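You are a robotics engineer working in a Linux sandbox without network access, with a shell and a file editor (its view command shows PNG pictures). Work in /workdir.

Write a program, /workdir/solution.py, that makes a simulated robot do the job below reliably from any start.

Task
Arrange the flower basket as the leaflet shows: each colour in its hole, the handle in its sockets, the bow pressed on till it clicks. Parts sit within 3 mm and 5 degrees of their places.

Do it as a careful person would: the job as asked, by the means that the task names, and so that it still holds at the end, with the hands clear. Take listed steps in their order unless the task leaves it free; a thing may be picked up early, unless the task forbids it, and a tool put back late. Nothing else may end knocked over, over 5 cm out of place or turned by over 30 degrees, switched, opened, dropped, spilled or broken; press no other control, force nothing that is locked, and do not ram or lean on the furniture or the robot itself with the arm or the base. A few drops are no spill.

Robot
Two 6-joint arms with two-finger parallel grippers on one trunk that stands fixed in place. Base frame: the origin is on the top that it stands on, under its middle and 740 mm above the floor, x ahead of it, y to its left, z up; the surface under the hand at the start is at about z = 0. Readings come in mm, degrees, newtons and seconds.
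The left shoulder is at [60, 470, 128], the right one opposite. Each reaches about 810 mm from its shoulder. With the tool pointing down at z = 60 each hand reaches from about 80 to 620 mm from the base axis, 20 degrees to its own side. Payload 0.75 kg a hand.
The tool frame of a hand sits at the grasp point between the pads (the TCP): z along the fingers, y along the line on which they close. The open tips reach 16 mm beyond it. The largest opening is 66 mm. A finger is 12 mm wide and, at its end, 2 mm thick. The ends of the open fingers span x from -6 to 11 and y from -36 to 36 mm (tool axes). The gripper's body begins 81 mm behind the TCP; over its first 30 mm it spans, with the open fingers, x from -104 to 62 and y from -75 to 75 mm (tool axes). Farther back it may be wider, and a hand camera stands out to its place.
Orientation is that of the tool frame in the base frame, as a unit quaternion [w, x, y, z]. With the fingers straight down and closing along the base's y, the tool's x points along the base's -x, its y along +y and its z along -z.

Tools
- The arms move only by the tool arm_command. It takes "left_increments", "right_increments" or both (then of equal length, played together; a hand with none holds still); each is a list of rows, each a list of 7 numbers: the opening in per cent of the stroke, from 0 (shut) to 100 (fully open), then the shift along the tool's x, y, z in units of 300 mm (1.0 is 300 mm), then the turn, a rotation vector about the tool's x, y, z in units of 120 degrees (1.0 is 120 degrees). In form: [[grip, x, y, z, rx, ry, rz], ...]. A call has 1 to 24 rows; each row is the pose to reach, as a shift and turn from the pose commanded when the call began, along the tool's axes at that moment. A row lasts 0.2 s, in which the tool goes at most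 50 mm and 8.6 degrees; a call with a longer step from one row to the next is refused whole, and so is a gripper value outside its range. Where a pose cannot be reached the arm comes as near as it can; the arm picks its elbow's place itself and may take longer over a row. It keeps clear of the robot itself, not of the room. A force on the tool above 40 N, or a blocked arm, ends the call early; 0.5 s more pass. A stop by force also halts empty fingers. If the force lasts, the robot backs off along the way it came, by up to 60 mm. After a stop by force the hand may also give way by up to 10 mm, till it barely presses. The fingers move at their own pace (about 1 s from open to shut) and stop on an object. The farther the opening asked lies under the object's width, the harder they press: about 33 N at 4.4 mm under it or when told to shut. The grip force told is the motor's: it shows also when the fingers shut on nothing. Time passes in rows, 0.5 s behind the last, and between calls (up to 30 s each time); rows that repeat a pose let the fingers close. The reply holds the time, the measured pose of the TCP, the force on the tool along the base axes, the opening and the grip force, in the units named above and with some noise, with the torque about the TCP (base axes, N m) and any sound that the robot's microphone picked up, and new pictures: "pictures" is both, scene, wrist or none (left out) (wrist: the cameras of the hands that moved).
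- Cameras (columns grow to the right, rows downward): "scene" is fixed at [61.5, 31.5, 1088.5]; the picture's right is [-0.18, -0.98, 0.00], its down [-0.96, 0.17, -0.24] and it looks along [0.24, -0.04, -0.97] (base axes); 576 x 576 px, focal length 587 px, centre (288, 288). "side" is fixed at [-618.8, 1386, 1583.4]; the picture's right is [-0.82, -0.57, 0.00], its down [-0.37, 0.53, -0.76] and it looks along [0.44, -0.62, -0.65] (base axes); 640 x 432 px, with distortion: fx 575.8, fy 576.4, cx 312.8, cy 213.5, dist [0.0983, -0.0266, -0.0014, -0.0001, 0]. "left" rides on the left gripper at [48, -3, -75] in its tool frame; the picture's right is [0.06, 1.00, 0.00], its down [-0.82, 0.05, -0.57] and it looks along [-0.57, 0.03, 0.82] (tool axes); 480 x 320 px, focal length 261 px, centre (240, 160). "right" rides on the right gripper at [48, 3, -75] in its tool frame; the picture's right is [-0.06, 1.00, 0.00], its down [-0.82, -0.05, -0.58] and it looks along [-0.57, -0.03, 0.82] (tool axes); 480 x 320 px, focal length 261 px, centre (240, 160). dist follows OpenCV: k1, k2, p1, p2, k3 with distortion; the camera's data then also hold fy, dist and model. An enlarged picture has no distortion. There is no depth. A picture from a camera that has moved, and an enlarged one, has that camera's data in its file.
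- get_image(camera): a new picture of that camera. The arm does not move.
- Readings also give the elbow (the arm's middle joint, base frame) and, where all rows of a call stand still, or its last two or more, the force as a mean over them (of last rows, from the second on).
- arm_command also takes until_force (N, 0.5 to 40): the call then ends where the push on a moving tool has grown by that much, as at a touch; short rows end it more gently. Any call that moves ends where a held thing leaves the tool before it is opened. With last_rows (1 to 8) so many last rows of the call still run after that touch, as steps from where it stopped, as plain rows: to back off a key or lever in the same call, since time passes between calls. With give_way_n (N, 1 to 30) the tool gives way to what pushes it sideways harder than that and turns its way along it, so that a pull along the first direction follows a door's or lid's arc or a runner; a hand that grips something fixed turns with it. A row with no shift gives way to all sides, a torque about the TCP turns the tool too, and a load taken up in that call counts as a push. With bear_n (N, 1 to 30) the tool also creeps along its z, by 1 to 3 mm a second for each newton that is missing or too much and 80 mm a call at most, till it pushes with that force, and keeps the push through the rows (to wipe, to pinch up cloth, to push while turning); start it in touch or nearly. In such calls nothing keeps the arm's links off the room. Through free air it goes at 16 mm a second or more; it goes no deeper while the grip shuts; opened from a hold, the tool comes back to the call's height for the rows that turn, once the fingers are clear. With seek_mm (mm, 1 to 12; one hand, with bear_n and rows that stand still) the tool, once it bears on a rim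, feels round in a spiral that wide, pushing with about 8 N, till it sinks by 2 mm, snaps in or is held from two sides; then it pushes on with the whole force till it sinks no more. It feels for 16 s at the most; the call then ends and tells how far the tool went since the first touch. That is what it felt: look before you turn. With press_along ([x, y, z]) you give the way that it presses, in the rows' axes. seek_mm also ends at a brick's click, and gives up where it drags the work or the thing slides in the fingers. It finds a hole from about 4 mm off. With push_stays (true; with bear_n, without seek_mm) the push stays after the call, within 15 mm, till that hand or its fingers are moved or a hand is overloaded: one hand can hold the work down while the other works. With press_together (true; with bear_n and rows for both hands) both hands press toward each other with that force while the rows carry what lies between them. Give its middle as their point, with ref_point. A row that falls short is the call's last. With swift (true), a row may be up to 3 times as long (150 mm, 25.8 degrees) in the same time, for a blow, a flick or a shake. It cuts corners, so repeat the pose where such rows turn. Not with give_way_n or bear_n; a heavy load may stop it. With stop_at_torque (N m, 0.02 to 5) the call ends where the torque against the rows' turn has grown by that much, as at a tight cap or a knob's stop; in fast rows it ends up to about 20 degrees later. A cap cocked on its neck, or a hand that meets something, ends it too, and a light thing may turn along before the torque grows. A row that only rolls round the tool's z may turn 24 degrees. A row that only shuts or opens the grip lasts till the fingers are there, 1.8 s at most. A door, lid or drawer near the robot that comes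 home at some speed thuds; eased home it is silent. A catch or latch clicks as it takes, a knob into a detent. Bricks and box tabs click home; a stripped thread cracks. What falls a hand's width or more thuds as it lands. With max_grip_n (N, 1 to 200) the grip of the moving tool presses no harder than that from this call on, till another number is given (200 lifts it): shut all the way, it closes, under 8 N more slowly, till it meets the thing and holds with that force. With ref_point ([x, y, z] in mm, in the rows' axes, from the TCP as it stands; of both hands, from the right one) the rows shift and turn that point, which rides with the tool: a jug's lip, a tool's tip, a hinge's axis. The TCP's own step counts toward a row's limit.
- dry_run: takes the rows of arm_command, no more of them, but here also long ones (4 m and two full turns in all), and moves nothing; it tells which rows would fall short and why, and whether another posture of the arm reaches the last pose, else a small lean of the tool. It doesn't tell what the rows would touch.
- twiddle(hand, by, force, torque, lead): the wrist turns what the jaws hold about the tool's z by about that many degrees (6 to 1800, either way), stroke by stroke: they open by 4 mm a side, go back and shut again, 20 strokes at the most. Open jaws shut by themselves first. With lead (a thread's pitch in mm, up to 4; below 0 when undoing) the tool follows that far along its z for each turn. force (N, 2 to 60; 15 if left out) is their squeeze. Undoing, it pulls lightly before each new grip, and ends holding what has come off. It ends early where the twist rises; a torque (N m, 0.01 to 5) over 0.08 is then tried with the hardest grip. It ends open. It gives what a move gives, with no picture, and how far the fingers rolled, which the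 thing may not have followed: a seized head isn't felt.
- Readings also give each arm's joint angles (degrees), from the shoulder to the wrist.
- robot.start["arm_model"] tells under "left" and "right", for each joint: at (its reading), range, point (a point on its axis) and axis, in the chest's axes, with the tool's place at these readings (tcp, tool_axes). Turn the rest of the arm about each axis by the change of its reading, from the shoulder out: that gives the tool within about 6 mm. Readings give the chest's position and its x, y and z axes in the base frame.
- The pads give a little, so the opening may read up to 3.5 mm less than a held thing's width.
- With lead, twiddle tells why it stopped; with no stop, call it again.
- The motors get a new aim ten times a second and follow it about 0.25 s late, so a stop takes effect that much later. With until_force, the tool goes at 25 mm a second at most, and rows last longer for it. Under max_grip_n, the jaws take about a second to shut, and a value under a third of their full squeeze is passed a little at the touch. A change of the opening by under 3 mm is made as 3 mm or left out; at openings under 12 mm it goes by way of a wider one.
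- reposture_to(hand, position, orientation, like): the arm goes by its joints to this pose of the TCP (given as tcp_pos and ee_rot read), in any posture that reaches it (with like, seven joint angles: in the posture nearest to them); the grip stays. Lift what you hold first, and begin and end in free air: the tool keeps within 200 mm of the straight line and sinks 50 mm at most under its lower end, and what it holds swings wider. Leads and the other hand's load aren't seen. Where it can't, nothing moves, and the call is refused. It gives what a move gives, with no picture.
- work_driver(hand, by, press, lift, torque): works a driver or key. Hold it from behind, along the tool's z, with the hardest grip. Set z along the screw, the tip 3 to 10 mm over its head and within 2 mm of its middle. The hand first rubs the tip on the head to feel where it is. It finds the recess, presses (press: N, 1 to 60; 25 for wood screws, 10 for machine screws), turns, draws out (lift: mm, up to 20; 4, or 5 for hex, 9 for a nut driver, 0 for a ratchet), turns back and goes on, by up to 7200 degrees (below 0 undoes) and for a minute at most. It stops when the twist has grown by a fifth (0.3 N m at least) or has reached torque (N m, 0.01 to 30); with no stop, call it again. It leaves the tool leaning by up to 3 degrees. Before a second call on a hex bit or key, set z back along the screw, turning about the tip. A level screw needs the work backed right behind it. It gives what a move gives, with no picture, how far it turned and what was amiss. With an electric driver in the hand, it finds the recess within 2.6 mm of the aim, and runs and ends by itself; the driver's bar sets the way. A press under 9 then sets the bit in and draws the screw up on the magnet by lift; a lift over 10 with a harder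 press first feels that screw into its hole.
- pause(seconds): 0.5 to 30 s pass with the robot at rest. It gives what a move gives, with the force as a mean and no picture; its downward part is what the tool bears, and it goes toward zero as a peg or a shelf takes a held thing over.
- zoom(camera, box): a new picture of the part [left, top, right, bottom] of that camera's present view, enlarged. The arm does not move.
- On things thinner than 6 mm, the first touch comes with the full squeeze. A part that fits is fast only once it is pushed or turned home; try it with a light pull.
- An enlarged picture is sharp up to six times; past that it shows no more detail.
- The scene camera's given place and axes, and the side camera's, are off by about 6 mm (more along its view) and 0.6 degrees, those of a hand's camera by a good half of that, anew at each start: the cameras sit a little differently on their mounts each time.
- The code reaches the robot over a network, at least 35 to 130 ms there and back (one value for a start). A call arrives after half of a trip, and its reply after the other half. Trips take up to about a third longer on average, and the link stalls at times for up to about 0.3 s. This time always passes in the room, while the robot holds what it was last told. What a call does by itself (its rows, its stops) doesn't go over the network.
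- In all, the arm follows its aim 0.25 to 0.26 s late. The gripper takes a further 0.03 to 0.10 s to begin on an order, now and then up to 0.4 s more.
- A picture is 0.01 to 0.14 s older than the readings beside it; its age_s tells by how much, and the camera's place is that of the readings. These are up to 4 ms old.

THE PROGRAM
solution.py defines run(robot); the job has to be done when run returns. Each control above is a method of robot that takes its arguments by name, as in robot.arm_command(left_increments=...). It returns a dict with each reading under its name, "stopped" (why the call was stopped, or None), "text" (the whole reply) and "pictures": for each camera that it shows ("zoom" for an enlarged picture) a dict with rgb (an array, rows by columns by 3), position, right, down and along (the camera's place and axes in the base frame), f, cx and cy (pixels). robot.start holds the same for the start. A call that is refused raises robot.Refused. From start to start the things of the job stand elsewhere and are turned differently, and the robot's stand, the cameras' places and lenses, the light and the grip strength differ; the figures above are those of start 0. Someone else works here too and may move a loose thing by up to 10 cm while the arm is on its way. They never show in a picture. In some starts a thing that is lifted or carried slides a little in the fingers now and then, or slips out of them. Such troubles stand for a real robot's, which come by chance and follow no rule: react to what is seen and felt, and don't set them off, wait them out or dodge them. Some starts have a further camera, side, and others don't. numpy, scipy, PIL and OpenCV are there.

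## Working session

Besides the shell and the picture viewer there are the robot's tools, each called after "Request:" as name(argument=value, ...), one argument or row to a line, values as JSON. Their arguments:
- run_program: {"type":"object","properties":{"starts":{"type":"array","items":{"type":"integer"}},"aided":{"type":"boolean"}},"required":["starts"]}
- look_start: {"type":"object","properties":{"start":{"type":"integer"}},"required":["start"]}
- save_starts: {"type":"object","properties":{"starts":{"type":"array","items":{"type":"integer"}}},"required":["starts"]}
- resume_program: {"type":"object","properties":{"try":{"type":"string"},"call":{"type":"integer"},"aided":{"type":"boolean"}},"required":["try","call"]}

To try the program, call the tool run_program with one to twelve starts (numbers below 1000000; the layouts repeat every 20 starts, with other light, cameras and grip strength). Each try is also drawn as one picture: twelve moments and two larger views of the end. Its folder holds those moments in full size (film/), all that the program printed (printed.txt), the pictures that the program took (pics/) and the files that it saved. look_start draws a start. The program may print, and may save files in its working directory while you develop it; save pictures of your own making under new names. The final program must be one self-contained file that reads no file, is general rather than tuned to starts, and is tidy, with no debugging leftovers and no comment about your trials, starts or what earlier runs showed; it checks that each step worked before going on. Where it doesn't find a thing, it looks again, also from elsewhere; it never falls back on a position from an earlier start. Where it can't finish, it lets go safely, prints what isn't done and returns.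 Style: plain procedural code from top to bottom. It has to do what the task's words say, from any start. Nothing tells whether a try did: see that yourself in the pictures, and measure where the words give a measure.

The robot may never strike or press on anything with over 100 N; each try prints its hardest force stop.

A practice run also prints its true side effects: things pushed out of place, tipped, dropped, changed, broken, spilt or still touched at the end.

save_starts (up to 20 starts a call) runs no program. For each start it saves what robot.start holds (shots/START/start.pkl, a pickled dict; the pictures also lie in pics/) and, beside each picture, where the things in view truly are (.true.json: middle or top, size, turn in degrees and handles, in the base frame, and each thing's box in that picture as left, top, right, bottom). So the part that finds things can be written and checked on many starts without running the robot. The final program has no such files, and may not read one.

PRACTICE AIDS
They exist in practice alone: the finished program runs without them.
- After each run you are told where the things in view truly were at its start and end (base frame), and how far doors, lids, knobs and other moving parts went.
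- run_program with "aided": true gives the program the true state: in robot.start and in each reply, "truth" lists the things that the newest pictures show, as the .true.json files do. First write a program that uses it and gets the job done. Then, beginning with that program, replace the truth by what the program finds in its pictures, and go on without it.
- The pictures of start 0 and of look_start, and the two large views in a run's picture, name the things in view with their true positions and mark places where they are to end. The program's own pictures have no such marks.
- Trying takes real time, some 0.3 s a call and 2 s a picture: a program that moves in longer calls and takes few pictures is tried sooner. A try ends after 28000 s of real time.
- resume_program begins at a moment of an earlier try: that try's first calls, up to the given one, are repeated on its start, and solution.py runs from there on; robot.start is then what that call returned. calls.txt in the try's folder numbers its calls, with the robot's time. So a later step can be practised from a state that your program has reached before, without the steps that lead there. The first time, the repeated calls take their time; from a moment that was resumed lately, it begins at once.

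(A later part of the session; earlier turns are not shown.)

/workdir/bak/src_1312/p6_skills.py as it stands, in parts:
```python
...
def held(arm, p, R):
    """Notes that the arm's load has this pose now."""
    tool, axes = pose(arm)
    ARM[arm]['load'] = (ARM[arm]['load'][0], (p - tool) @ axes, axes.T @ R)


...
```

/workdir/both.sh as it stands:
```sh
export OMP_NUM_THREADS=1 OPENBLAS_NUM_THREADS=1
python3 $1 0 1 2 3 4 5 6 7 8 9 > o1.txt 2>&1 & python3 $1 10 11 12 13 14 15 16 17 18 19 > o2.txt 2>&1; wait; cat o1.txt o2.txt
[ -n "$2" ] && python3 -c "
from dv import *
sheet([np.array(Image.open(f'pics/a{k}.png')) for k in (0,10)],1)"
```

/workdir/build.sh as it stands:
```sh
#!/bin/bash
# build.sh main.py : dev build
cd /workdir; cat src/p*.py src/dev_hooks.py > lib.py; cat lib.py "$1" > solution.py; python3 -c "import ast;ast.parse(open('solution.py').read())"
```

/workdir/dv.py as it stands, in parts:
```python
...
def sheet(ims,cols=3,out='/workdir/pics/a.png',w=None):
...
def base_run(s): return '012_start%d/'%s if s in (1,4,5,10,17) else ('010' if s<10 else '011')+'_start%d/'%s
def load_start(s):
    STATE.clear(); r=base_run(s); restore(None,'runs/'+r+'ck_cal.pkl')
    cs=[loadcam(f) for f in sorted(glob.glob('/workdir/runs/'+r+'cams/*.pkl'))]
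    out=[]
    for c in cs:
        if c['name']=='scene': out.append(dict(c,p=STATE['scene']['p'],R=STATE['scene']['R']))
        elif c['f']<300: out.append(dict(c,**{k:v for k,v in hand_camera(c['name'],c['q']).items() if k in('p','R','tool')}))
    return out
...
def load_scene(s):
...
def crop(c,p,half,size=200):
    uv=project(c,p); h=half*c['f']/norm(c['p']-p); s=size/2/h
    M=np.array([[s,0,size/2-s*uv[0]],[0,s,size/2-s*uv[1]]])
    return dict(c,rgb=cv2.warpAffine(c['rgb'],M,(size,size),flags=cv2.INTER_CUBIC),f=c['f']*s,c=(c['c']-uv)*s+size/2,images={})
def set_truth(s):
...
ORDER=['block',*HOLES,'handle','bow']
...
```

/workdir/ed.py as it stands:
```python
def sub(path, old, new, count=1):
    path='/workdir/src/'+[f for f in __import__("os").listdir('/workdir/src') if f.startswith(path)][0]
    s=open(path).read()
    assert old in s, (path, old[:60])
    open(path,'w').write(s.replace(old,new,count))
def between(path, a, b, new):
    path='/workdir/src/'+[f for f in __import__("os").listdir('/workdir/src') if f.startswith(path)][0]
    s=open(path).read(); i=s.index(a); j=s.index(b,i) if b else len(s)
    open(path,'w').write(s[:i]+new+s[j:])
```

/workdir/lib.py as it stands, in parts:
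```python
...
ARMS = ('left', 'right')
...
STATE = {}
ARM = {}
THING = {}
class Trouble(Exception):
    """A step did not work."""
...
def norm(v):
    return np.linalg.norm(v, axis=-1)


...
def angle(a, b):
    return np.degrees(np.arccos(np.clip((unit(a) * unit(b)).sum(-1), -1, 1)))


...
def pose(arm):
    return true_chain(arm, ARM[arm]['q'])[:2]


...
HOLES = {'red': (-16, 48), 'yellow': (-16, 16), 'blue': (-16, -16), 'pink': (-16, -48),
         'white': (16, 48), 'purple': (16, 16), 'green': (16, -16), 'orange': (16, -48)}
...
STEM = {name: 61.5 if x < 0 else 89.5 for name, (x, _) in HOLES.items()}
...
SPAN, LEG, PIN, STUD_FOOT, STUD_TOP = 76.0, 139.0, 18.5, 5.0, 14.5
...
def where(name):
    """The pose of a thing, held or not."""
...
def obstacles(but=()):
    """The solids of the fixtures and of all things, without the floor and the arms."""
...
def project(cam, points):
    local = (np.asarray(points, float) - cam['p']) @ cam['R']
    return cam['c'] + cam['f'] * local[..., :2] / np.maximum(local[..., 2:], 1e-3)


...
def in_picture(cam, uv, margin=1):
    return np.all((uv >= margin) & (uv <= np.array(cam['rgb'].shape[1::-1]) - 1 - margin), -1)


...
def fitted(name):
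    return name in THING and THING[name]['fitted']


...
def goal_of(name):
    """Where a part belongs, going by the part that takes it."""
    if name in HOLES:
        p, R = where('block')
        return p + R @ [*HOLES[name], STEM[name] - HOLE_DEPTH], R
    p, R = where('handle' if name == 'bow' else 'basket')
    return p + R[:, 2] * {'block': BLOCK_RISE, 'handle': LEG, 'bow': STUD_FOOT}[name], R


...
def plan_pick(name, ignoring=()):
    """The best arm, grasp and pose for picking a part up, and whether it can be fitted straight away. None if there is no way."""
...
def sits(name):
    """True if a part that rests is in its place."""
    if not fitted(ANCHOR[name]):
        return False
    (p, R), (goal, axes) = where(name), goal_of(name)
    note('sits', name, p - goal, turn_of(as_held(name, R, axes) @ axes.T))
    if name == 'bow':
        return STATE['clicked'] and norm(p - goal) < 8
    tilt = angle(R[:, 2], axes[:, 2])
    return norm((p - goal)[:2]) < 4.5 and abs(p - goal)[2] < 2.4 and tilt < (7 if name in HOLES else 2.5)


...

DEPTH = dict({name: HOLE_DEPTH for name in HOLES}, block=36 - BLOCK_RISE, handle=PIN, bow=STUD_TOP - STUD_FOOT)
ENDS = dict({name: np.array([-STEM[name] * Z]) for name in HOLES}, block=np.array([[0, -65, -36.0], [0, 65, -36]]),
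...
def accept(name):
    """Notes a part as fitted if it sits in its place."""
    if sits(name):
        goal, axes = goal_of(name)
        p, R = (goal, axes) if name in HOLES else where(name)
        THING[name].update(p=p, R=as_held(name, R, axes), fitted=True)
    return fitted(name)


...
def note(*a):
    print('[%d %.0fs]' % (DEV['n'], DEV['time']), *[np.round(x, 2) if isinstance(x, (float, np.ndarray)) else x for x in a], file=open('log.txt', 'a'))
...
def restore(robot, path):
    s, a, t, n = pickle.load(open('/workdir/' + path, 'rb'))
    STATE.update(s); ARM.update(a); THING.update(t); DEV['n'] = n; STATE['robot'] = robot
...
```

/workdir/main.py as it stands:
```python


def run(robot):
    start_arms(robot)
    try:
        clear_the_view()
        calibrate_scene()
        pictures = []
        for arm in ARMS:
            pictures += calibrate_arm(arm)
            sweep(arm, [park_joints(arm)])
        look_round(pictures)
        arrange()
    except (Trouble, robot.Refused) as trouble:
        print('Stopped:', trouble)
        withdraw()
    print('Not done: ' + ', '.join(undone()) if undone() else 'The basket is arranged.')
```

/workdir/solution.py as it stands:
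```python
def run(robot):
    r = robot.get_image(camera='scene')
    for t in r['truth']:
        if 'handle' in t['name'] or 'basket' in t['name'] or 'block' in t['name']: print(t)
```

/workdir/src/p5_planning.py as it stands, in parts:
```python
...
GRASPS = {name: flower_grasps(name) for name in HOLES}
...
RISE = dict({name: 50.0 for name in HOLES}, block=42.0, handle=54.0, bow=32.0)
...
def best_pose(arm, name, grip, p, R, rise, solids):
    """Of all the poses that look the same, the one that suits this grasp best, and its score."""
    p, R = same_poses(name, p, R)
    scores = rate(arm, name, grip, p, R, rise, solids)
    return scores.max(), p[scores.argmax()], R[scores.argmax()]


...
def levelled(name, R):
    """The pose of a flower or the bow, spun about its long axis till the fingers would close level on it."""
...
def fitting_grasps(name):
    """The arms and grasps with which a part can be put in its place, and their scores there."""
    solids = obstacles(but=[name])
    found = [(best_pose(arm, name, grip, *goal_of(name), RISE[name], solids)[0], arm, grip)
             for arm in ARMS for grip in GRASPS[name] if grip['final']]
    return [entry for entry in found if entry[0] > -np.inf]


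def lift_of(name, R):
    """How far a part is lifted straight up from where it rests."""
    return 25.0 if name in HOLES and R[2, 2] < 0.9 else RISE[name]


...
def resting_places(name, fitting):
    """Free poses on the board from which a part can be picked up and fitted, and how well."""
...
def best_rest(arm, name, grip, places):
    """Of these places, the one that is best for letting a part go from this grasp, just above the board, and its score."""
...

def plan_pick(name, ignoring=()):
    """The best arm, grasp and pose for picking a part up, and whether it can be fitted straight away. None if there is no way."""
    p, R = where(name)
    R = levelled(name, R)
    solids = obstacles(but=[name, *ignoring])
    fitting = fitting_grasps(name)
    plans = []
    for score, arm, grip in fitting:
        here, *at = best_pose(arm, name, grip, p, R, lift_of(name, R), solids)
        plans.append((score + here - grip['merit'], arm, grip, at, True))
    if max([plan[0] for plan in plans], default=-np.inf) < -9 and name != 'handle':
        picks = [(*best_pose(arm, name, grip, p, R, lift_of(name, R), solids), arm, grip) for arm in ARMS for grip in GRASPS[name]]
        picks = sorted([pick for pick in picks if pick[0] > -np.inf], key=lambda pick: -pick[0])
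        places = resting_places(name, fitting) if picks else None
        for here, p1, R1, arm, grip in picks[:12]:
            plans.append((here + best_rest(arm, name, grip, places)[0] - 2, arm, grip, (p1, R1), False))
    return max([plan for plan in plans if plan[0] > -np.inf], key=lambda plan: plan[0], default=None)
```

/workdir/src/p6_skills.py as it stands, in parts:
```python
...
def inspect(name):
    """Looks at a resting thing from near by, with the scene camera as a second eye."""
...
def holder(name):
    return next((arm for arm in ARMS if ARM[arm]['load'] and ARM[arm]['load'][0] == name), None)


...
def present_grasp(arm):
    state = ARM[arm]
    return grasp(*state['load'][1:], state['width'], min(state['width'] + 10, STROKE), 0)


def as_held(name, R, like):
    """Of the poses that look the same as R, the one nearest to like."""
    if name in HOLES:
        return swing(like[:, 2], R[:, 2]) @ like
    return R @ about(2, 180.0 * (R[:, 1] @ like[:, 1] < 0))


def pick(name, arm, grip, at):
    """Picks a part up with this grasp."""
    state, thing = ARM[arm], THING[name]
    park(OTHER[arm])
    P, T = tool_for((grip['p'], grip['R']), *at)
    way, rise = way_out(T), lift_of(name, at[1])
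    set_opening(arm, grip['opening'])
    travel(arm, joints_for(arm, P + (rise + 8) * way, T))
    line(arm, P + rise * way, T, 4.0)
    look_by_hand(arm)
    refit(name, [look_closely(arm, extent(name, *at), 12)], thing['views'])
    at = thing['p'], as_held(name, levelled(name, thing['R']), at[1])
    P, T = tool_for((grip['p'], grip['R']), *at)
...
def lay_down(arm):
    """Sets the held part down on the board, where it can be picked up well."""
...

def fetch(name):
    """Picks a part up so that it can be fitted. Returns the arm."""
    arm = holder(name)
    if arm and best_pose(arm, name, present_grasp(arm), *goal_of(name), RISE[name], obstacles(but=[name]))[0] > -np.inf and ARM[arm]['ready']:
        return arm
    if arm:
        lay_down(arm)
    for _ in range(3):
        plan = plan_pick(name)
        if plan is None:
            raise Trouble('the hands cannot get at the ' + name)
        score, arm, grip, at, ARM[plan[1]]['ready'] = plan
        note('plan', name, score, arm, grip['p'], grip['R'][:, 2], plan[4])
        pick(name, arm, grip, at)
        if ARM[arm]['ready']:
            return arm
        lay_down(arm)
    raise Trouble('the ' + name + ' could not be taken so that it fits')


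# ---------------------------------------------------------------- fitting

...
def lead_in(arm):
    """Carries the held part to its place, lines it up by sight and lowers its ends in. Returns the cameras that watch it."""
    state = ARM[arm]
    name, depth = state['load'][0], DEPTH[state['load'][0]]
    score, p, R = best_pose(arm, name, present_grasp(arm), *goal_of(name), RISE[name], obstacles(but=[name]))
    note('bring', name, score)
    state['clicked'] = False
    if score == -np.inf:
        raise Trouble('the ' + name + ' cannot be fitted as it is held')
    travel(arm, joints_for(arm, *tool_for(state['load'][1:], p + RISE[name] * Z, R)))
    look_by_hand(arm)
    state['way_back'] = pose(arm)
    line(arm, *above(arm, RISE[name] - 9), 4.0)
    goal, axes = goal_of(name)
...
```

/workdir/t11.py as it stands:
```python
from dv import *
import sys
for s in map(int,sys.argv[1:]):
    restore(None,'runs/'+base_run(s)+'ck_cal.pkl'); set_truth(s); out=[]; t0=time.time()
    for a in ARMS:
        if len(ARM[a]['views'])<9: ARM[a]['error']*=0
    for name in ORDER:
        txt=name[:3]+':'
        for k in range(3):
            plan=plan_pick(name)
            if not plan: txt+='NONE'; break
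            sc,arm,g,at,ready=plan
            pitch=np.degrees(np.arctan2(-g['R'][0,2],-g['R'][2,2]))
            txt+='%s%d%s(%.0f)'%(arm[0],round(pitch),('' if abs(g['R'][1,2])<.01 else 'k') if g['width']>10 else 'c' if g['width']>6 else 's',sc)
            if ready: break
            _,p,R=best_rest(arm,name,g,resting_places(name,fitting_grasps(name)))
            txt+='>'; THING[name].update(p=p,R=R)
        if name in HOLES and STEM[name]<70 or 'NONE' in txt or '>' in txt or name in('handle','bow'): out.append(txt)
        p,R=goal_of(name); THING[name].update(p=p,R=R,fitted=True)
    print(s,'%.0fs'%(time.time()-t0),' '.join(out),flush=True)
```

```bash
cd /workdir && python3 - <<'E'
from ed import *
sub('p6',"""    tilt = angle(R[:, 2], axes[:, 2])
    return norm((p - goal)[:2]) < 4.5 and abs(p - goal)[2] < 2.4 and tilt < (7 if name in HOLES else 2.5)""",
"""    height, tilt = {'block': (2.4, 2.5), 'handle': (7.0, 3.0)}.get(name, (3.0, 7.0))
    return norm((p - goal)[:2]) < 4.5 and abs(p - goal)[2] < height and angle(R[:, 2], axes[:, 2]) < tilt""")
sub('p6',"""        p, R = (goal, axes) if name in HOLES else where(name)
""","""        p, R = (goal, axes) if name in (*HOLES, 'handle') else where(name)
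""")
sub('p5',"""'handle': LEG, 'bow'""","""'handle': LEG + 1, 'bow'""")
sub('p6',"handle=PIN, bow","handle=PIN - 1, bow")
E
sed -i "s/    for a in ARMS:\n        if len/XX/" t11.py; python3 - <<'E'
s=open('/workdir/t11.py').read()
s=s.replace("    for a in ARMS:\n","    for a in ARMS:\n        ARM[a]['blocked']=[]\n")
open('/workdir/t11.py','w').write(s)
E
./build.sh main.py; time bash both.sh t11.py
```

```text
0 6s red:l-55(-10) yel:r35(-4) blu:r55(-7) pin:NONE han:r25(-4) bow:r20(-3)
1 17s red:l-110(-12)>l40(-5) yel:r-25(-9) blu:r60k(-15)>r40(-5) pin:l-60(-12)>l40(-5) han:r25(-4) bow:r-25(-4)
2 11s red:l40(-5) yel:r-55(-8) blu:r90(-14)>r40(-5) pin:r100(-12)>r40(-5) han:r15(-3) bow:r15(-3)
3 16s red:l-80(-11)>l40(-5) yel:r90(-13)>r40(-5) blu:r-120s(-20)>r40(-6) pin:l-100(-15)>l40(-6) han:r25(-4) bow:r20(-4)
4 7s red:l35(-4) yel:NONE blu:r40(-5) pin:r-80(-12)>r40(-5) han:r25(-4) bow:r20(-3)
5 15s red:l80(-11)>l40(-5) yel:r80c(-20)>r40(-5) blu:r35(-3) pin:l-70(-12)>l40(-5) han:r25(-4) bow:r-25(-4)
6 17s red:l80(-12)>l40(-5) yel:r80(-12)>r40(-5) blu:r-55(-9) pin:l-60k(-16)>l40(-5) han:r10(-3) bow:r5(-3)
7 15s red:l80c(-18)>l40(-5) yel:r-55(-10) blu:r-80(-13)>r40(-5) pin:r100k(-15)>r40(-5) han:r25(-4) bow:r-25(-4)
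8 6s red:l90(-11)>l40(-5) yel:r30(-3) blu:r40(-6) pin:l-50(-8) han:r25(-4) bow:r20(-3)
9 6s red:l55(-8) yel:r70(-13)>r40(-5) blu:NONE pin:r55(-9) han:r25(-4) bow:r-25(-4)
10 17s red:l100k(-14)>l40(-5) yel:r-80(-12)>r40(-5) blu:r-55(-11) pin:l-70(-13)>l40(-5) han:r25(-4) bow:r-25(-4)
11 14s red:l80(-11)>l40(-5) yel:r-50k(-17)>r40(-5) blu:r-90(-12)>r40(-5) pin:l-35(-7) han:r25(-4) bow:r20(-4)
12 12s red:l90(-11)>l40(-5) yel:r80(-15)>r40(-5) blu:r-55(-11) pin:r-35(-7) han:r15(-3) bow:r10(-3)
13 11s red:l90(-11)>l40(-5) yel:r50(-6) blu:r45(-6) pin:l110(-13)>l40(-5) han:r25(-4) bow:r20(-4)
14 13s red:l50(-6) yel:r50k(-17)>r40(-5) blu:r-80(-13)>r40(-5) pin:l90(-12)>l40(-5) han:r25(-4) bow:r-25(-4)
15 17s red:l100(-11)>l40(-5) yel:r110(-13)>r40(-6) blu:r-110c(-16)>r45(-5) pin:l-110k(-16)>l40(-5) han:r25(-4) bow:r-25(-7)
16 15s red:l35(-4) yel:r-90(-13)>r40(-5) blu:r-80(-13)>r40(-5) pin:r-50k(-15)>r40(-5) han:r10(-3) bow:r10(-3)
17 8s red:l35(-4) yel:r-110(-14)>r40(-6) blu:r-55(-9) pin:l100(-12)>l40(-5) han:r25(-4) bow:r-25(-4)
18 13s red:l-100k(-15)>l40(-5) yel:r40(-5) blu:r50k(-16)>r40(-5) pin:l70k(-16)>r40(-5) han:r25(-4) bow:r25(-4)
19 16s red:l100(-11)>l40(-5) yel:NONE blu:r100(-13)>r40(-5) pin:r-80(-12)>r40(-5) han:r5(-3) bow:r0(-3)
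real	2m17.419s
user	4m9.268s
sys	0m2.316s
```

```bash
cd /workdir && cat > t35.py <<'E'
from dv import *
ims=[]
for s,n in ((0,'pink'),(4,'yellow'),(9,'blue'),(19,'yellow')):
    cs=load_scene(s); T=set_truth(s)
    p,R=where(n); mid=p-R[:,2]*30
    print(s,n,p,R[:,2],'pole',STATE['pole'],[ARM[a]['base'][0] for a in ARMS], 'leaflet',THING['leaflet']['p'])
    for m in THING:
        if m!=n and norm(THING[m]['p']-mid)<150: print('    ',m,THING[m]['p'],THING[m]['R'][:,2])
    sc=[c for c in cs if c['name']=='scene' and in_picture(c,project(c,mid),20)]
    c=max(sc,key=lambda c:c['f']); ims.append(dict(crop(c,mid,130,400),tag='%d %s'%(s,n)))
    hs=[c for c in cs if c['name']!='scene' and in_picture(c,project(c,mid),40) and (mid-c['p'])@c['R'][:,2]>0]
    if hs:
        c=min(hs,key=lambda c:norm(c['p']-mid)); ims.append(crop(c,mid,130,400))
    else: ims.append(ims[-1])
sheet(ims,4)
E
python3 t35.py
```

```text
0 pink [  33.22 -171.58   17.83] [ 0.58 -0.8   0.16] pole [-354.    6.    0.] [array([-294.,  476.,  128.]), array([-294., -464.,  128.])] leaflet [189.   4.   0.]
     orange [  75.33 -165.     99.49] [-0.02 -0.    1.  ]
4 yellow [   3.3  -317.1    18.25] [-0.48 -0.86  0.17] pole [-346.    4.    0.] [array([-286.,  474.,  128.]), array([-286., -466.,  128.])] leaflet [180. -17.   0.]
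     blue [  33.9  -386.07   17.83] [ 0.61 -0.78  0.16]
     purple [  75.33 -275.     99.49] [-0.02 -0.    1.  ]
9 blue [   1.04 -300.1    17.83] [-0.86 -0.49  0.16] pole [-342.  -12.    0.] [array([-282.,  458.,  128.]), array([-282., -482.,  128.])] leaflet [188. -16.   0.]
     yellow [ 141.86 -204.96   18.75] [-0.62  0.74  0.28]
     purple [  75.33 -275.     99.49] [-0.02 -0.    1.  ]
     bow [ -97. -239.    6.] [0. 0. 1.]
19 yellow [  18.56 -281.67   17.83] [0.59 0.79 0.16] pole [-342.  112.    0.] [array([-282.,  582.,  128.]), array([-282., -358.,  128.])] leaflet [175.   0.   0.]
     blue [  22.57 -324.49   18.25] [-0.22  0.96  0.17]
     purple [  75.33 -275.     99.49] [-0.02 -0.    1.  ]
     bow [-121. -293.    6.] [0. 0. 1.]
```

View /workdir/pics/a.png

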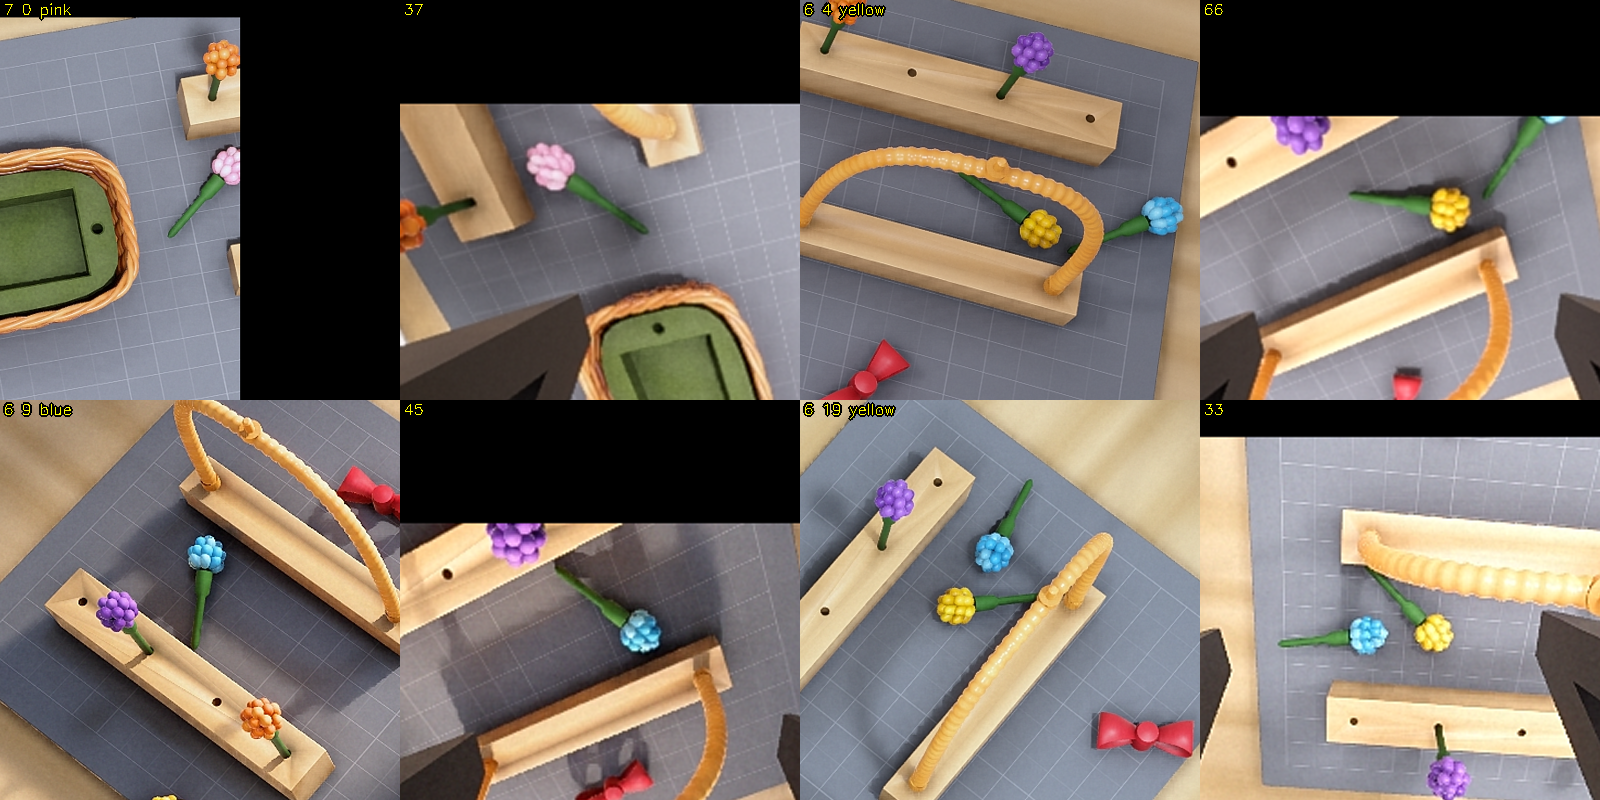

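```bash
cd /workdir && cat > t36.py <<'E'
from dv import *
import sys
def txt(plan):
    if not plan: return 'NONE'
    sc,arm,g,at,ready=plan
    pitch=np.degrees(np.arctan2(-g['R'][0,2],-g['R'][2,2]))
    return '%s%d%s(%.0f)'%(arm[0],round(pitch),('' if abs(g['R'][1,2])<.01 else 'k%.0f'%np.degrees(np.arcsin(g['R'][1,2]))) if g['width']>10 else 'c' if g['width']>6 else 's',sc)
for s,n in ((0,'pink'),(4,'yellow'),(9,'blue'),(19,'yellow')):
    restore(None,'runs/'+base_run(s)+'ck_cal.pkl'); set_truth(s)
    for a in ARMS:
        ARM[a]['blocked']=[]
        if len(ARM[a]['views'])<9: ARM[a]['error']*=0
    for m in ORDER[:ORDER.index(n)]:
        p,R=goal_of(m); THING[m].update(p=p,R=R,fitted=True)
    near=[m for m in ORDER if m!=n and not fitted(m) and norm((THING[m]['p']-THING[n]['p'])[:2])<170]
    print(s,n,[(m,txt(plan_pick(n,[m]))) for m in near], 'all flowers',txt(plan_pick(n,[m for m in near if m in HOLES])),flush=True)
E
python3 t36.py
```

```text
0 pink [('purple', 'NONE'), ('orange', 'r70k-42(-16)'), ('handle', 'r100k-15(-14)')] all flowers r70k-42(-16)
4 yellow [('blue', 'NONE'), ('purple', 'r-110k-15(-16)'), ('orange', 'NONE'), ('handle', 'r-70c(-16)'), ('bow', 'NONE')] all flowers r-110(-15)
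9 blue [('purple', 'r-110k-15(-15)'), ('orange', 'NONE'), ('handle', 'r-70c(-15)'), ('bow', 'NONE')] all flowers r-110k-15(-15)
19 yellow [('blue', 'NONE'), ('purple', 'r70k15(-14)'), ('orange', 'NONE'), ('handle', 'r-90(-12)'), ('bow', 'NONE')] all flowers r60(-13)
```

```bash
cd /workdir && python3 - <<'E'
from ed import *
between('p5','def plan_pick(','@@END','''def plan_pick(name, ignoring=(), aside=False):
    """The best way to pick a part up: score, arm, grasp, pose, and whether it can be fitted straight away. None if there is no way."""
    p, R = where(name)
    R = levelled(name, R)
    solids = obstacles(but=[name, *ignoring])
    fitting = fitting_grasps(name)
    plans = []
    for score, arm, grip in [] if aside else fitting:
        here, *at = best_pose(arm, name, grip, p, R, lift_of(name, R), solids)
        plans.append((score + here - grip['merit'], arm, grip, at, True))
    if max([plan[0] for plan in plans], default=-np.inf) < -9 and name != 'handle':
        picks = [(*best_pose(arm, name, grip, p, R, lift_of(name, R), solids), arm, grip) for arm in ARMS for grip in GRASPS[name]]
        picks = sorted([pick for pick in picks if pick[0] > -np.inf], key=lambda pick: -pick[0])
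        places = resting_places(name, fitting) if picks else None
        tried = 0
        for here, p1, R1, arm, grip in picks[:60]:
            if tried < 12:
                plans.append((here + best_rest(arm, name, grip, places)[0] - 2, arm, grip, (p1, R1), False))
                tried += plans[-1][0] > -np.inf
    return max([plan for plan in plans if plan[0] > -np.inf], key=lambda plan: plan[0], default=None)


def in_the_way(name, plan):
    """A loose part that is better laid aside before this one is picked up by this plan, if there is one."""
    score = plan[0] if plan else -np.inf
    if score > -17:
        return None
    distances = {other: norm((where(other)[0] - where(name)[0])[:2]) for other in (*HOLES, 'bow')
                 if other != name and other in THING and not fitted(other)}
    near = [other for other in sorted(distances, key=distances.get) if distances[other] < 170]
    for groups in ([other] for other in near), itertools.combinations(near[:4], 2):
        better, group = max([((plan_pick(name, group) or [-np.inf])[0], group) for group in groups], default=(-np.inf, None))
        if better > score + 3:
            return group[0]
    return None
''') if False else None
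s=open('src/p5_planning.py').read()
i=s.index('def plan_pick(')
s=s[:i]+'''def plan_pick(name, ignoring=(), aside=False):
    """The best way to pick a part up: score, arm, grasp, pose, and whether it can be fitted straight away. None if there is no way."""
    p, R = where(name)
    R = levelled(name, R)
    solids = obstacles(but=[name, *ignoring])
    fitting = fitting_grasps(name)
    direct, indirect = [], []
    for score, arm, grip in [] if aside else fitting:
        here, *at = best_pose(arm, name, grip, p, R, lift_of(name, R), solids)
        direct += [(score + here - grip['merit'], arm, grip, at, True)] * bool(here > -np.inf)
    if max([plan[0] for plan in direct], default=-np.inf) < -9 and name != 'handle':
        picks = [(*best_pose(arm, name, grip, p, R, lift_of(name, R), solids), arm, grip) for arm in ARMS for grip in GRASPS[name]]
        picks = sorted([pick for pick in picks if pick[0] > -np.inf], key=lambda pick: -pick[0])
        places = resting_places(name, fitting) if picks else None
        for here, p1, R1, arm, grip in picks[:60]:
            there = best_rest(arm, name, grip, places)[0] if len(indirect) < 12 else -np.inf
            indirect += [(here + there - 2, arm, grip, (p1, R1), False)] * bool(there > -np.inf)
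    return max(direct + indirect, key=lambda plan: plan[0], default=None)


def in_the_way(name, plan):
    """A loose part that is better laid aside before this one is picked up by this plan, if there is one."""
    score = plan[0] if plan else -np.inf
    if score > -17:
        return None
    distances = {other: norm((where(other)[0] - where(name)[0])[:2]) for other in (*HOLES, 'bow')
                 if other != name and other in THING and not fitted(other)}
    near = [other for other in sorted(distances, key=distances.get) if distances[other] < 170]
    for size in (1, 2):
        groups = itertools.combinations(near[:4], size)
        better, group = max([((plan_pick(name, group) or [-np.inf])[0], group) for group in groups], default=(-np.inf, None))
        if better > score + 3:
            return group[0]
    return None
'''
open('src/p5_planning.py','w').write(s)
between('p6','def fetch(name):','# ---------------------------------------------------------------- fitting','''def take(name, plan):
    """Picks a part up by this plan and, unless it can be fitted as it is held, lays it down again. True if it is still held."""
    if plan is None:
        raise Trouble('the hands cannot get at the ' + name)
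    _, arm, grip, at, ready = plan
    note('plan', name, plan[0], arm, grip['p'], grip['R'][:, 2], ready)
    ARM[arm]['ready'] = ready
    pick(name, arm, grip, at)
    if not ready:
        lay_down(arm)
    return ready


def fetch(name):
    """Picks a part up so that it can be fitted. Returns the arm."""
    for arm in ARMS:
        if ARM[arm]['load'] and not (holder(name) == arm and ARM[arm]['ready'] and best_fit(arm)[0] > -np.inf):
            lay_down(arm)
    for _ in range(5):
        if holder(name):
            return holder(name)
        plan = plan_pick(name)
        other = in_the_way(name, plan)
        if other:
            inspect(other)
            take(other, plan_pick(other, aside=True))
        else:
            take(name, plan)
    raise Trouble('the ' + name + ' could not be taken so that it fits')


''')
sub('p6','''def as_held(name''','''def best_fit(arm):
    """How well the held part can be fitted as it is held, and in which pose."""
    name = ARM[arm]['load'][0]
    return best_pose(arm, name, present_grasp(arm), *goal_of(name), RISE[name], obstacles(but=[name]))


def as_held(name''')
sub('p6',"score, p, R = best_pose(arm, name, present_grasp(arm), *goal_of(name), RISE[name], obstacles(but=[name]))\n","score, p, R = best_fit(arm)\n")
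sub('p6',"""    pick(name, arm, grip, at)
    if not ready:
        lay_down(arm)
    return ready
""","""    pick(name, arm, grip, at)
    if not ready:
        lay_down(arm)
""")
sub('p6',"lays it down again. True if it is still held.","lays it down again.")
E
cat ed.py; grep -n "def fetch" -A22 src/p6_skills.py | head -40
cat > t11.py <<'E'
from dv import *
import sys
def show_plan(plan):
    sc,arm,g,at,ready=plan
    pitch=np.degrees(np.arctan2(-g['R'][0,2],-g['R'][2,2]))
    return '%s%d%s(%.0f)'%(arm[0],round(pitch),('' if abs(g['R'][1,2])<.01 else 'k') if g['width']>10 else 'c' if g['width']>6 else 's',sc)
for s in map(int,sys.argv[1:]):
    restore(None,'runs/'+base_run(s)+'ck_cal.pkl'); set_truth(s); out=[]; t0=time.time()
    for a in ARMS:
        ARM[a]['blocked']=[]
        if len(ARM[a]['views'])<9: ARM[a]['error']*=0
    for name in ORDER:
        txt=name[:3]+':'
        for k in range(5):
            plan=plan_pick(name); who=in_the_way(name,plan) or name
            if who!=name: plan=plan_pick(who,aside=True); txt+='['+who+']'
            if not plan: txt+='NONE'; break
            sc,arm,g,at,ready=plan
            txt+=show_plan(plan)
            if ready: break
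            _,p,R=best_rest(arm,who,g,resting_places(who,fitting_grasps(who)))
            txt+='>'; THING[who].update(p=p,R=R)
        if 'NONE' in txt or '[' in txt or sc<-7 or (name in HOLES and STEM[name]>70 and THING[name]['R'][2,2]<.9): out.append(txt)
        p,R=goal_of(name); THING[name].update(p=p,R=R,fitted=True)
    print(s,'%.0fs'%(time.time()-t0),' '.join(out),flush=True)
E
./build.sh main.py; time bash both.sh t11.py
```

```text
def sub(path, old, new, count=1):
    path='/workdir/src/'+[f for f in __import__("os").listdir('/workdir/src') if f.startswith(path)][0]
    s=open(path).read()
    assert old in s, (path, old[:60])
    open(path,'w').write(s.replace(old,new,count))
def between(path, a, b, new):
    path='/workdir/src/'+[f for f in __import__("os").listdir('/workdir/src') if f.startswith(path)][0]
    s=open(path).read(); i=s.index(a); j=s.index(b,i) if b else len(s)
    open(path,'w').write(s[:i]+new+s[j:])
253:def fetch(name):
254-    """Picks a part up so that it can be fitted. Returns the arm."""
255-    for arm in ARMS:
256-        if ARM[arm]['load'] and not (holder(name) == arm and ARM[arm]['ready'] and best_fit(arm)[0] > -np.inf):
257-            lay_down(arm)
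258-    for _ in range(5):
259-        if holder(name):
260-            return holder(name)
261-        plan = plan_pick(name)
262-        other = in_the_way(name, plan)
263-        if other:
264-            inspect(other)
265-            take(other, plan_pick(other, aside=True))
266-        else:
267-            take(name, plan)
268-    raise Trouble('the ' + name + ' could not be taken so that it fits')
269-
270-
271-# ---------------------------------------------------------------- fitting
272-
273-DEPTH = dict({name: HOLE_DEPTH for name in HOLES}, block=36 - BLOCK_RISE, handle=PIN - 1, bow=STUD_TOP - STUD_FOOT)
274-ENDS = dict({name: np.array([-STEM[name] * Z]) for name in HOLES}, block=np.array([[0, -65, -36.0], [0, 65, -36]]),
275-            handle=np.array([[0, -SPAN, -LEG - PIN], [0, SPAN, -LEG - PIN]]), bow=np.zeros((1, 3)))
0 20s red:l-55(-10) pin:[orange]r-50(-12)>r70k(-16)>r40(-5) ora:r45(-5)
1 19s yel:r-25(-9)
2 11s yel:r-55(-8)
3 30s 
4 19s yel:[purple]r-50(-12)>r-110k(-16)>r45(-6) pur:r45(-5)
5 30s yel:[purple]r50(-12)>r80(-14)>r40(-5) pur:r45(-5)
6 19s blu:r-55(-9)
7 28s yel:r-55(-10)
8 7s pin:l-50(-8)
9 17s red:l55(-8) blu:[purple]r-50(-12)>r-110k(-15)>l40(-5) pin:r55(-9) pur:r45(-5)
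10 19s blu:r-55(-11)
11 16s 
12 13s blu:r-55(-11) pin:r-35(-7)
13 12s 
14 15s 
15 20s 
16 19s 
17 11s blu:r-55(-9)
18 16s 
19 31s yel:[purple]r-50(-13)>r70k(-14)>r40(-5) pur:r45(-6)
real	3m22.326s
user	5m53.368s
sys	0m3.022s
```

```bash
cd /workdir && ./build.sh main.py && df -h /workdir | tail -1 && du -sh runs
```

```text
/dev/vda        252G  7.1G   75G   9% /
5.6G	runs
```

Request:
run_program(
  starts=[20,21,23,24,25,27,29,30],
)

```text
start 20: the program did not end by itself; ended at 28765 s after 17753 calls; force stops 0; side effects: none; picture: runs/025_start20/film.png
truly, at the start (base frame, mm): stem block middle [297.0, 280.0, 24.0], turned -144.0 degrees; red bud bunch middle [413.0, 392.0, 14.0], turned -99.0 degrees; yellow bud bunch middle [464.0, -331.0, 14.0], turned 45.0 degrees; blue bud bunch middle [413.0, -409.0, 12.0], turned 150.0 degrees; pink bud bunch middle [364.0, -147.0, 14.0], turned 36.0 degrees; white bud bunch middle [421.0, 225.0, 61.0], turned -90.0 degrees; purple bud bunch middle [421.0, -270.0, 61.0], turned -90.0 degrees; green bud bunch middle [419.0, 334.0, 61.0], turned -90.0 degrees; orange bud bunch middle [421.0, -160.0, 61.0], turned -90.0 degrees; basket handle middle [310.0, -245.0, 97.0], turned -90.0 degrees; ribbon bow middle [87.0, -156.0, 8.0], turned 153.0 degrees; cane flower basket middle [345.0, 5.0, 32.0], turned -90.0 degrees; grey parts board middle [345.0, 5.0, 19.0], turned -90.0 degrees; basket leaflet middle [629.0, 8.0, 133.0], turned -91.0 degrees
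truly, at the end (base frame, mm): stem block middle [345.0, 5.0, 46.0], turned 89.0 degrees; red bud bunch middle [329.0, 52.0, 73.0], turned -57.0 degrees; yellow bud bunch middle [329.0, 21.0, 73.0], turned -176.0 degrees; blue bud bunch middle [330.0, -12.0, 73.0], turned -146.0 degrees; pink bud bunch middle [328.0, -43.0, 73.0], turned 66.0 degrees; white bud bunch middle [361.0, 54.0, 87.0], turned -88.0 degrees; purple bud bunch middle [360.0, 19.0, 87.0], turned -96.0 degrees; green bud bunch middle [360.0, -11.0, 87.0], turned 145.0 degrees; orange bud bunch middle [364.0, -307.0, 14.0], turned -174.0 degrees; basket handle middle [310.0, -245.0, 97.0], turned -90.0 degrees; ribbon bow middle [87.0, -156.0, 8.0], turned 153.0 degrees; cane flower basket middle [345.0, 5.0, 32.0], turned -90.0 degrees; grey parts board middle [345.0, 5.0, 19.0], turned -90.0 degrees; basket leaflet middle [629.0, 8.0, 133.0], turned -91.0 degrees

start 21: the program ran to its end; ended at 1239 s after 1002 calls; force stops 0; side effects: none; picture: runs/025_start21/film.png
truly, at the start (base frame, mm): stem block middle [302.0, 318.0, 24.0], turned 151.0 degrees; red bud bunch middle [477.0, 331.0, 13.0], turned 87.0 degrees; yellow bud bunch middle [386.0, -316.0, 14.0], turned -11.0 degrees; blue bud bunch middle [444.0, -362.0, 14.0], turned -75.0 degrees; pink bud bunch middle [463.0, 191.0, 14.0], turned 137.0 degrees; white bud bunch middle [421.0, 225.0, 61.0], turned -90.0 degrees; purple bud bunch middle [421.0, -270.0, 61.0], turned -90.0 degrees; green bud bunch middle [419.0, 334.0, 61.0], turned -90.0 degrees; orange bud bunch middle [421.0, -160.0, 61.0], turned -90.0 degrees; basket handle middle [310.0, -245.0, 97.0], turned -90.0 degrees;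 ribbon bow middle [251.0, -274.0, 14.0], turned 46.0 degrees; cane flower basket middle [345.0, 5.0, 32.0], turned -90.0 degrees; grey parts board middle [345.0, 5.0, 19.0], turned -90.0 degrees; basket leaflet middle [622.0, 24.0, 133.0], turned -88.0 degrees
truly, at the end (base frame, mm): stem block middle [345.0, 5.0, 46.0], turned 90.0 degrees; red bud bunch middle [329.0, 52.0, 73.0], turned -104.0 degrees; yellow bud bunch middle [329.0, 20.0, 73.0], turned -172.0 degrees; blue bud bunch middle [330.0, -11.0, 73.0], turned -156.0 degrees; pink bud bunch middle [329.0, -44.0, 73.0], turned 15.0 degrees; white bud bunch middle [361.0, 52.0, 87.0], turned -113.0 degrees; purple bud bunch middle [361.0, 22.0, 87.0], turned -3.0 degrees; green bud bunch middle [361.0, -13.0, 87.0], turned 144.0 degrees; orange bud bunch middle [361.0, -45.0, 87.0], turned -36.0 degrees; basket handle middle [345.0, 5.0, 113.0], turned -90.0 degrees; ribbon bow middle [345.0, 5.0, 198.0], turned -89.0 degrees
The basket is arranged.

start 23: the program ran to its end; ended at 604 s after 457 calls; force stops 0; side effects: none; picture: runs/025_start23/film.png
truly, at the start (base frame, mm): stem block middle [292.0, 291.0, 24.0], turned 4.0 degrees; red bud bunch middle [499.0, 228.0, 12.0], turned -118.0 degrees; yellow bud bunch middle [345.0, -400.0, 12.0], turned 148.0 degrees; blue bud bunch middle [345.0, -328.0, 14.0], turned -179.0 degrees; pink bud bunch middle [435.0, 118.0, 14.0], turned -105.0 degrees; white bud bunch middle [421.0, 225.0, 61.0], turned -90.0 degrees; purple bud bunch middle [421.0, -270.0, 61.0], turned -90.0 degrees; green bud bunch middle [419.0, 334.0, 61.0], turned -90.0 degrees; orange bud bunch middle [421.0, -160.0, 61.0], turned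 -90.0 degrees; basket handle middle [310.0, -245.0, 97.0], turned -90.0 degrees; ribbon bow middle [260.0, -204.0, 14.0], turned -163.0 degrees; cane flower basket middle [345.0, 5.0, 32.0], turned -90.0 degrees; grey parts board middle [345.0, 5.0, 19.0], turned -90.0 degrees; basket leaflet middle [614.0, -103.0, 133.0], turned -89.0 degrees
truly, at the end (base frame, mm): stem block middle [345.0, 5.0, 46.0], turned -90.0 degrees; red bud bunch middle [329.0, 53.0, 73.0], turned -45.0 degrees; yellow bud bunch middle [330.0, 21.0, 73.0], turned -124.0 degrees; blue bud bunch middle [230.0, -309.0, 14.0], turned -177.0 degrees; pink bud bunch middle [435.0, 118.0, 14.0], turned -105.0 degrees; white bud bunch middle [421.0, 225.0, 61.0], turned -90.0 degrees; purple bud bunch middle [421.0, -270.0, 61.0], turned -90.0 degrees; green bud bunch middle [419.0, 334.0, 61.0], turned -90.0 degrees; orange bud bunch middle [421.0, -160.0, 61.0], turned -90.0 degrees; basket handle middle [310.0, -245.0, 97.0], turned -90.0 degrees; ribbon bow middle [260.0, -204.0, 14.0], turned -163.0 degrees; cane flower basket middle [345.0, 5.0, 32.0], turned -90.0 degrees; grey parts board middle [345.0, 5.0, 19.0], turned -90.0 degrees
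Stopped: row 1 steps farther than a row can; nothing moved
While withdrawing: row 1 steps farther than a row can; nothing moved
Not done: blue, pink, white, purple, green, orange, handle, bow

start 24: the program ran to its end; ended at 1204 s after 978 calls; force stops 0; side effects: none; picture: runs/025_start24/film.png
truly, at the start (base frame, mm): stem block middle [277.0, 338.0, 24.0], turned 160.0 degrees; red bud bunch middle [319.0, 237.0, 14.0], turned -79.0 degrees; yellow bud bunch middle [360.0, -291.0, 14.0], turned -29.0 degrees; blue bud bunch middle [364.0, -362.0, 14.0], turned 38.0 degrees; pink bud bunch middle [432.0, -60.0, 14.0], turned 27.0 degrees; white bud bunch middle [421.0, 225.0, 61.0], turned -90.0 degrees; purple bud bunch middle [421.0, -270.0, 61.0], turned -90.0 degrees; green bud bunch middle [419.0, 334.0, 61.0], turned -90.0 degrees; orange bud bunch middle [421.0, -160.0, 61.0], turned -90.0 degrees; basket handle middle [310.0, -245.0, 97.0], turned -90.0 degrees; ribbon bow middle [225.0, -227.0, 14.0], turned 148.0 degrees; cane flower basket middle [345.0, 5.0, 32.0], turned -90.0 degrees; grey parts board middle [345.0, 5.0, 19.0], turned -90.0 degrees; folded teal t-shirt middle [250.0, 924.0, 10.0], turned -91.0 degrees; basket leaflet middle [620.0, -12.0, 133.0], turned -90.0 degrees
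truly, at the end (base frame, mm): stem block middle [346.0, 5.0, 46.0], turned 90.0 degrees; red bud bunch middle [330.0, 53.0, 73.0], turned -20.0 degrees; yellow bud bunch middle [330.0, 21.0, 73.0], turned 16.0 degrees; blue bud bunch middle [331.0, -11.0, 73.0], turned -144.0 degrees; pink bud bunch middle [330.0, -42.0, 73.0], turned -133.0 degrees; white bud bunch middle [363.0, 53.0, 87.0], turned -135.0 degrees; purple bud bunch middle [362.0, 21.0, 87.0], turned -65.0 degrees; green bud bunch middle [363.0, -11.0, 87.0], turned 165.0 degrees; orange bud bunch middle [363.0, -42.0, 87.0], turned -35.0 degrees; basket handle middle [345.0, 5.0, 113.0], turned -90.0 degrees; ribbon bow middle [345.0, 5.0, 198.0], turned 91.0 degrees
The basket is arranged.

start 25: the program did not end by itself; ended at 29127 s after 18948 calls; force stops 0; side effects: none; picture: runs/025_start25/film.png
truly, at the start (base frame, mm): stem block middle [276.0, 278.0, 24.0], turned 142.0 degrees; red bud bunch middle [453.0, 404.0, 12.0], turned -19.0 degrees; yellow bud bunch middle [357.0, -305.0, 14.0], turned 119.0 degrees; blue bud bunch middle [497.0, -358.0, 12.0], turned -44.0 degrees; pink bud bunch middle [459.0, 115.0, 14.0], turned -51.0 degrees; white bud bunch middle [421.0, 225.0, 61.0], turned -90.0 degrees; purple bud bunch middle [421.0, -270.0, 61.0], turned -90.0 degrees; green bud bunch middle [419.0, 334.0, 61.0], turned -90.0 degrees; orange bud bunch middle [421.0, -160.0, 61.0], turned -90.0 degrees; basket handle middle [310.0, -245.0, 97.0], turned -90.0 degrees; ribbon bow middle [97.0, -146.0, 8.0], turned -106.0 degrees; cane flower basket middle [345.0, 5.0, 32.0], turned -90.0 degrees; grey parts board middle [345.0, 5.0, 19.0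], turned -90.0 degrees; basket leaflet middle [620.0, 10.0, 133.0], turned -93.0 degrees
truly, at the end (base frame, mm): stem block middle [344.0, 4.0, 46.0], turned 90.0 degrees; red bud bunch middle [329.0, 53.0, 73.0], turned 75.0 degrees; yellow bud bunch middle [328.0, 21.0, 73.0], turned -155.0 degrees; blue bud bunch middle [328.0, -12.0, 73.0], turned 175.0 degrees; pink bud bunch middle [329.0, -45.0, 73.0], turned -14.0 degrees; white bud bunch middle [360.0, 53.0, 87.0], turned -58.0 degrees; purple bud bunch middle [359.0, 20.0, 87.0], turned -95.0 degrees; green bud bunch middle [359.0, -12.0, 87.0], turned 176.0 degrees; orange bud bunch middle [361.0, -45.0, 87.0], turned -125.0 degrees; basket handle middle [345.0, 5.0, 113.0], turned -90.0 degrees; ribbon bow middle [345.0, 5.0, 198.0], turned 90.0 degrees; grey parts board middle [345.0, 5.0, 19.0], turned -90.0 degrees; cane flower basket middle [345.0, 5.0, 32.0], turned -90.0 degrees; basket leaflet middle [620.0, 10.0, 133.0], turned -93.0 degrees

start 27: the program ran to its end; ended at 2789 s after 1966 calls; force stops 0; side effects: none; picture: runs/025_start27/film.png
truly, at the start (base frame, mm): stem block middle [277.0, 265.0, 24.0], turned 103.0 degrees; red bud bunch middle [383.0, 261.0, 14.0], turned -174.0 degrees; yellow bud bunch middle [464.0, -381.0, 14.0], turned -94.0 degrees; blue bud bunch middle [389.0, -375.0, 13.0], turned -150.0 degrees; pink bud bunch middle [382.0, -101.0, 16.0], turned -96.0 degrees; white bud bunch middle [421.0, 225.0, 61.0], turned -90.0 degrees; purple bud bunch middle [421.0, -270.0, 61.0], turned -90.0 degrees; green bud bunch middle [419.0, 334.0, 61.0], turned -90.0 degrees; orange bud bunch middle [421.0, -160.0, 61.0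], turned -90.0 degrees; basket handle middle [310.0, -245.0, 97.0], turned -90.0 degrees; ribbon bow middle [151.0, -243.0, 8.0], turned -116.0 degrees; cane flower basket middle [345.0, 5.0, 32.0], turned -90.0 degrees; grey parts board middle [345.0, 5.0, 19.0], turned -90.0 degrees; basket leaflet middle [630.0, 5.0, 133.0], turned -90.0 degrees
truly, at the end (base frame, mm): stem block middle [346.0, 5.0, 46.0], turned -90.0 degrees; red bud bunch middle [330.0, 53.0, 73.0], turned 105.0 degrees; yellow bud bunch middle [330.0, 22.0, 73.0], turned -157.0 degrees; blue bud bunch middle [330.0, -12.0, 73.0], turned -173.0 degrees; pink bud bunch middle [329.0, -43.0, 73.0], turned -25.0 degrees; white bud bunch middle [361.0, 54.0, 87.0], turned -113.0 degrees; purple bud bunch middle [363.0, 22.0, 87.0], turned -4.0 degrees; green bud bunch middle [363.0, -10.0, 87.0], turned 75.0 degrees; orange bud bunch middle [363.0, -44.0, 87.0], turned -19.0 degrees; basket handle middle [345.0, 5.0, 113.0], turned -90.0 degrees; ribbon bow middle [345.0, 5.0, 198.0], turned 91.0 degrees
The basket is arranged.

start 29: the program ran to its end; ended at 1347 s after 1055 calls; force stops 0; side effects: none; picture: runs/025_start29/film.png
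truly, at the start (base frame, mm): stem block middle [299.0, 301.0, 24.0], turned -101.0 degrees; red bud bunch middle [483.0, 331.0, 11.0], turned 102.0 degrees; yellow bud bunch middle [502.0, -218.0, 12.0], turned -140.0 degrees; blue bud bunch middle [367.0, -283.0, 14.0], turned -60.0 degrees; pink bud bunch middle [471.0, 59.0, 14.0], turned -24.0 degrees; white bud bunch middle [421.0, 225.0, 61.0], turned -90.0 degrees; purple bud bunch middle [421.0, -270.0, 61.0], turned -90.0 degrees; green bud bunch middle [419.0, 334.0, 61.0], turned -90.0 degrees; orange bud bunch middle [421.0, -160.0, 61.0], turned -90.0 degrees; basket handle middle [310.0, -245.0, 97.0], turned -90.0 degrees; ribbon bow middle [248.0, -234.0, 14.0], turned 101.0 degrees; cane flower basket middle [345.0, 5.0, 32.0], turned -90.0 degrees; grey parts board middle [345.0, 5.0, 19.0], turned -90.0 degrees; basket leaflet middle [628.0, -11.0, 133.0], turned -91.0 degrees
truly, at the end (base frame, mm): stem block middle [345.0, 5.0, 46.0], turned -90.0 degrees; red bud bunch middle [328.0, 53.0, 73.0], turned 25.0 degrees; yellow bud bunch middle [330.0, 21.0, 73.0], turned -159.0 degrees; blue bud bunch middle [330.0, -12.0, 73.0], turned -14.0 degrees; pink bud bunch middle [330.0, -44.0, 73.0], turned -160.0 degrees; white bud bunch middle [361.0, 52.0, 87.0], turned -158.0 degrees; purple bud bunch middle [362.0, 22.0, 87.0], turned -66.0 degrees; green bud bunch middle [360.0, -10.0, 87.0], turned -85.0 degrees; orange bud bunch middle [361.0, -44.0, 87.0], turned -71.0 degrees; basket handle middle [345.0, 5.0, 113.0], turned -90.0 degrees; ribbon bow middle [345.0, 5.0, 198.0], turned -90.0 degrees
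The basket is arranged.

start 30: the program ran to its end; ended at 1261 s after 1010 calls; force stops 0; side effects: none; picture: runs/025_start30/film.png
truly, at the start (base frame, mm): stem block middle [290.0, 251.0, 24.0], turned 111.0 degrees; red bud bunch middle [371.0, 298.0, 14.0], turned 178.0 degrees; yellow bud bunch middle [488.0, -219.0, 12.0], turned -102.0 degrees; blue bud bunch middle [435.0, -393.0, 12.0], turned -144.0 degrees; pink bud bunch middle [379.0, 187.0, 14.0], turned -11.0 degrees; white bud bunch middle [421.0, 225.0, 61.0], turned -90.0 degrees; purple bud bunch middle [421.0, -270.0, 61.0], turned -90.0 degrees; green bud bunch middle [419.0, 334.0, 61.0], turned -90.0 degrees; orange bud bunch middle [421.0, -160.0, 61.0], turned -90.0 degrees; basket handle middle [310.0, -245.0, 97.0], turned -90.0 degrees; ribbon bow middle [199.0, -237.0, 14.0], turned -162.0 degrees; cane flower basket middle [345.0, 5.0, 32.0], turned -90.0 degrees; grey parts board middle [345.0, 5.0, 19.0], turned -90.0 degrees; basket leaflet middle [630.0, 5.0, 133.0], turned -90.0 degrees
truly, at the end (base frame, mm): stem block middle [345.0, 5.0, 46.0], turned 90.0 degrees; red bud bunch middle [330.0, 53.0, 73.0], turned -37.0 degrees; yellow bud bunch middle [330.0, 21.0, 73.0], turned 177.0 degrees; blue bud bunch middle [329.0, -10.0, 73.0], turned 176.0 degrees; pink bud bunch middle [330.0, -44.0, 73.0], turned -16.0 degrees; white bud bunch middle [361.0, 53.0, 87.0], turned -124.0 degrees; purple bud bunch middle [360.0, 21.0, 87.0], turned -75.0 degrees; green bud bunch middle [360.0, -11.0, 87.0], turned 158.0 degrees; orange bud bunch middle [362.0, -42.0, 87.0], turned -33.0 degrees; basket handle middle [345.0, 5.0, 113.0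], turned -90.0 degrees; ribbon bow middle [345.0, 5.0, 198.0], turned 90.0 degrees
The basket is arranged.
```

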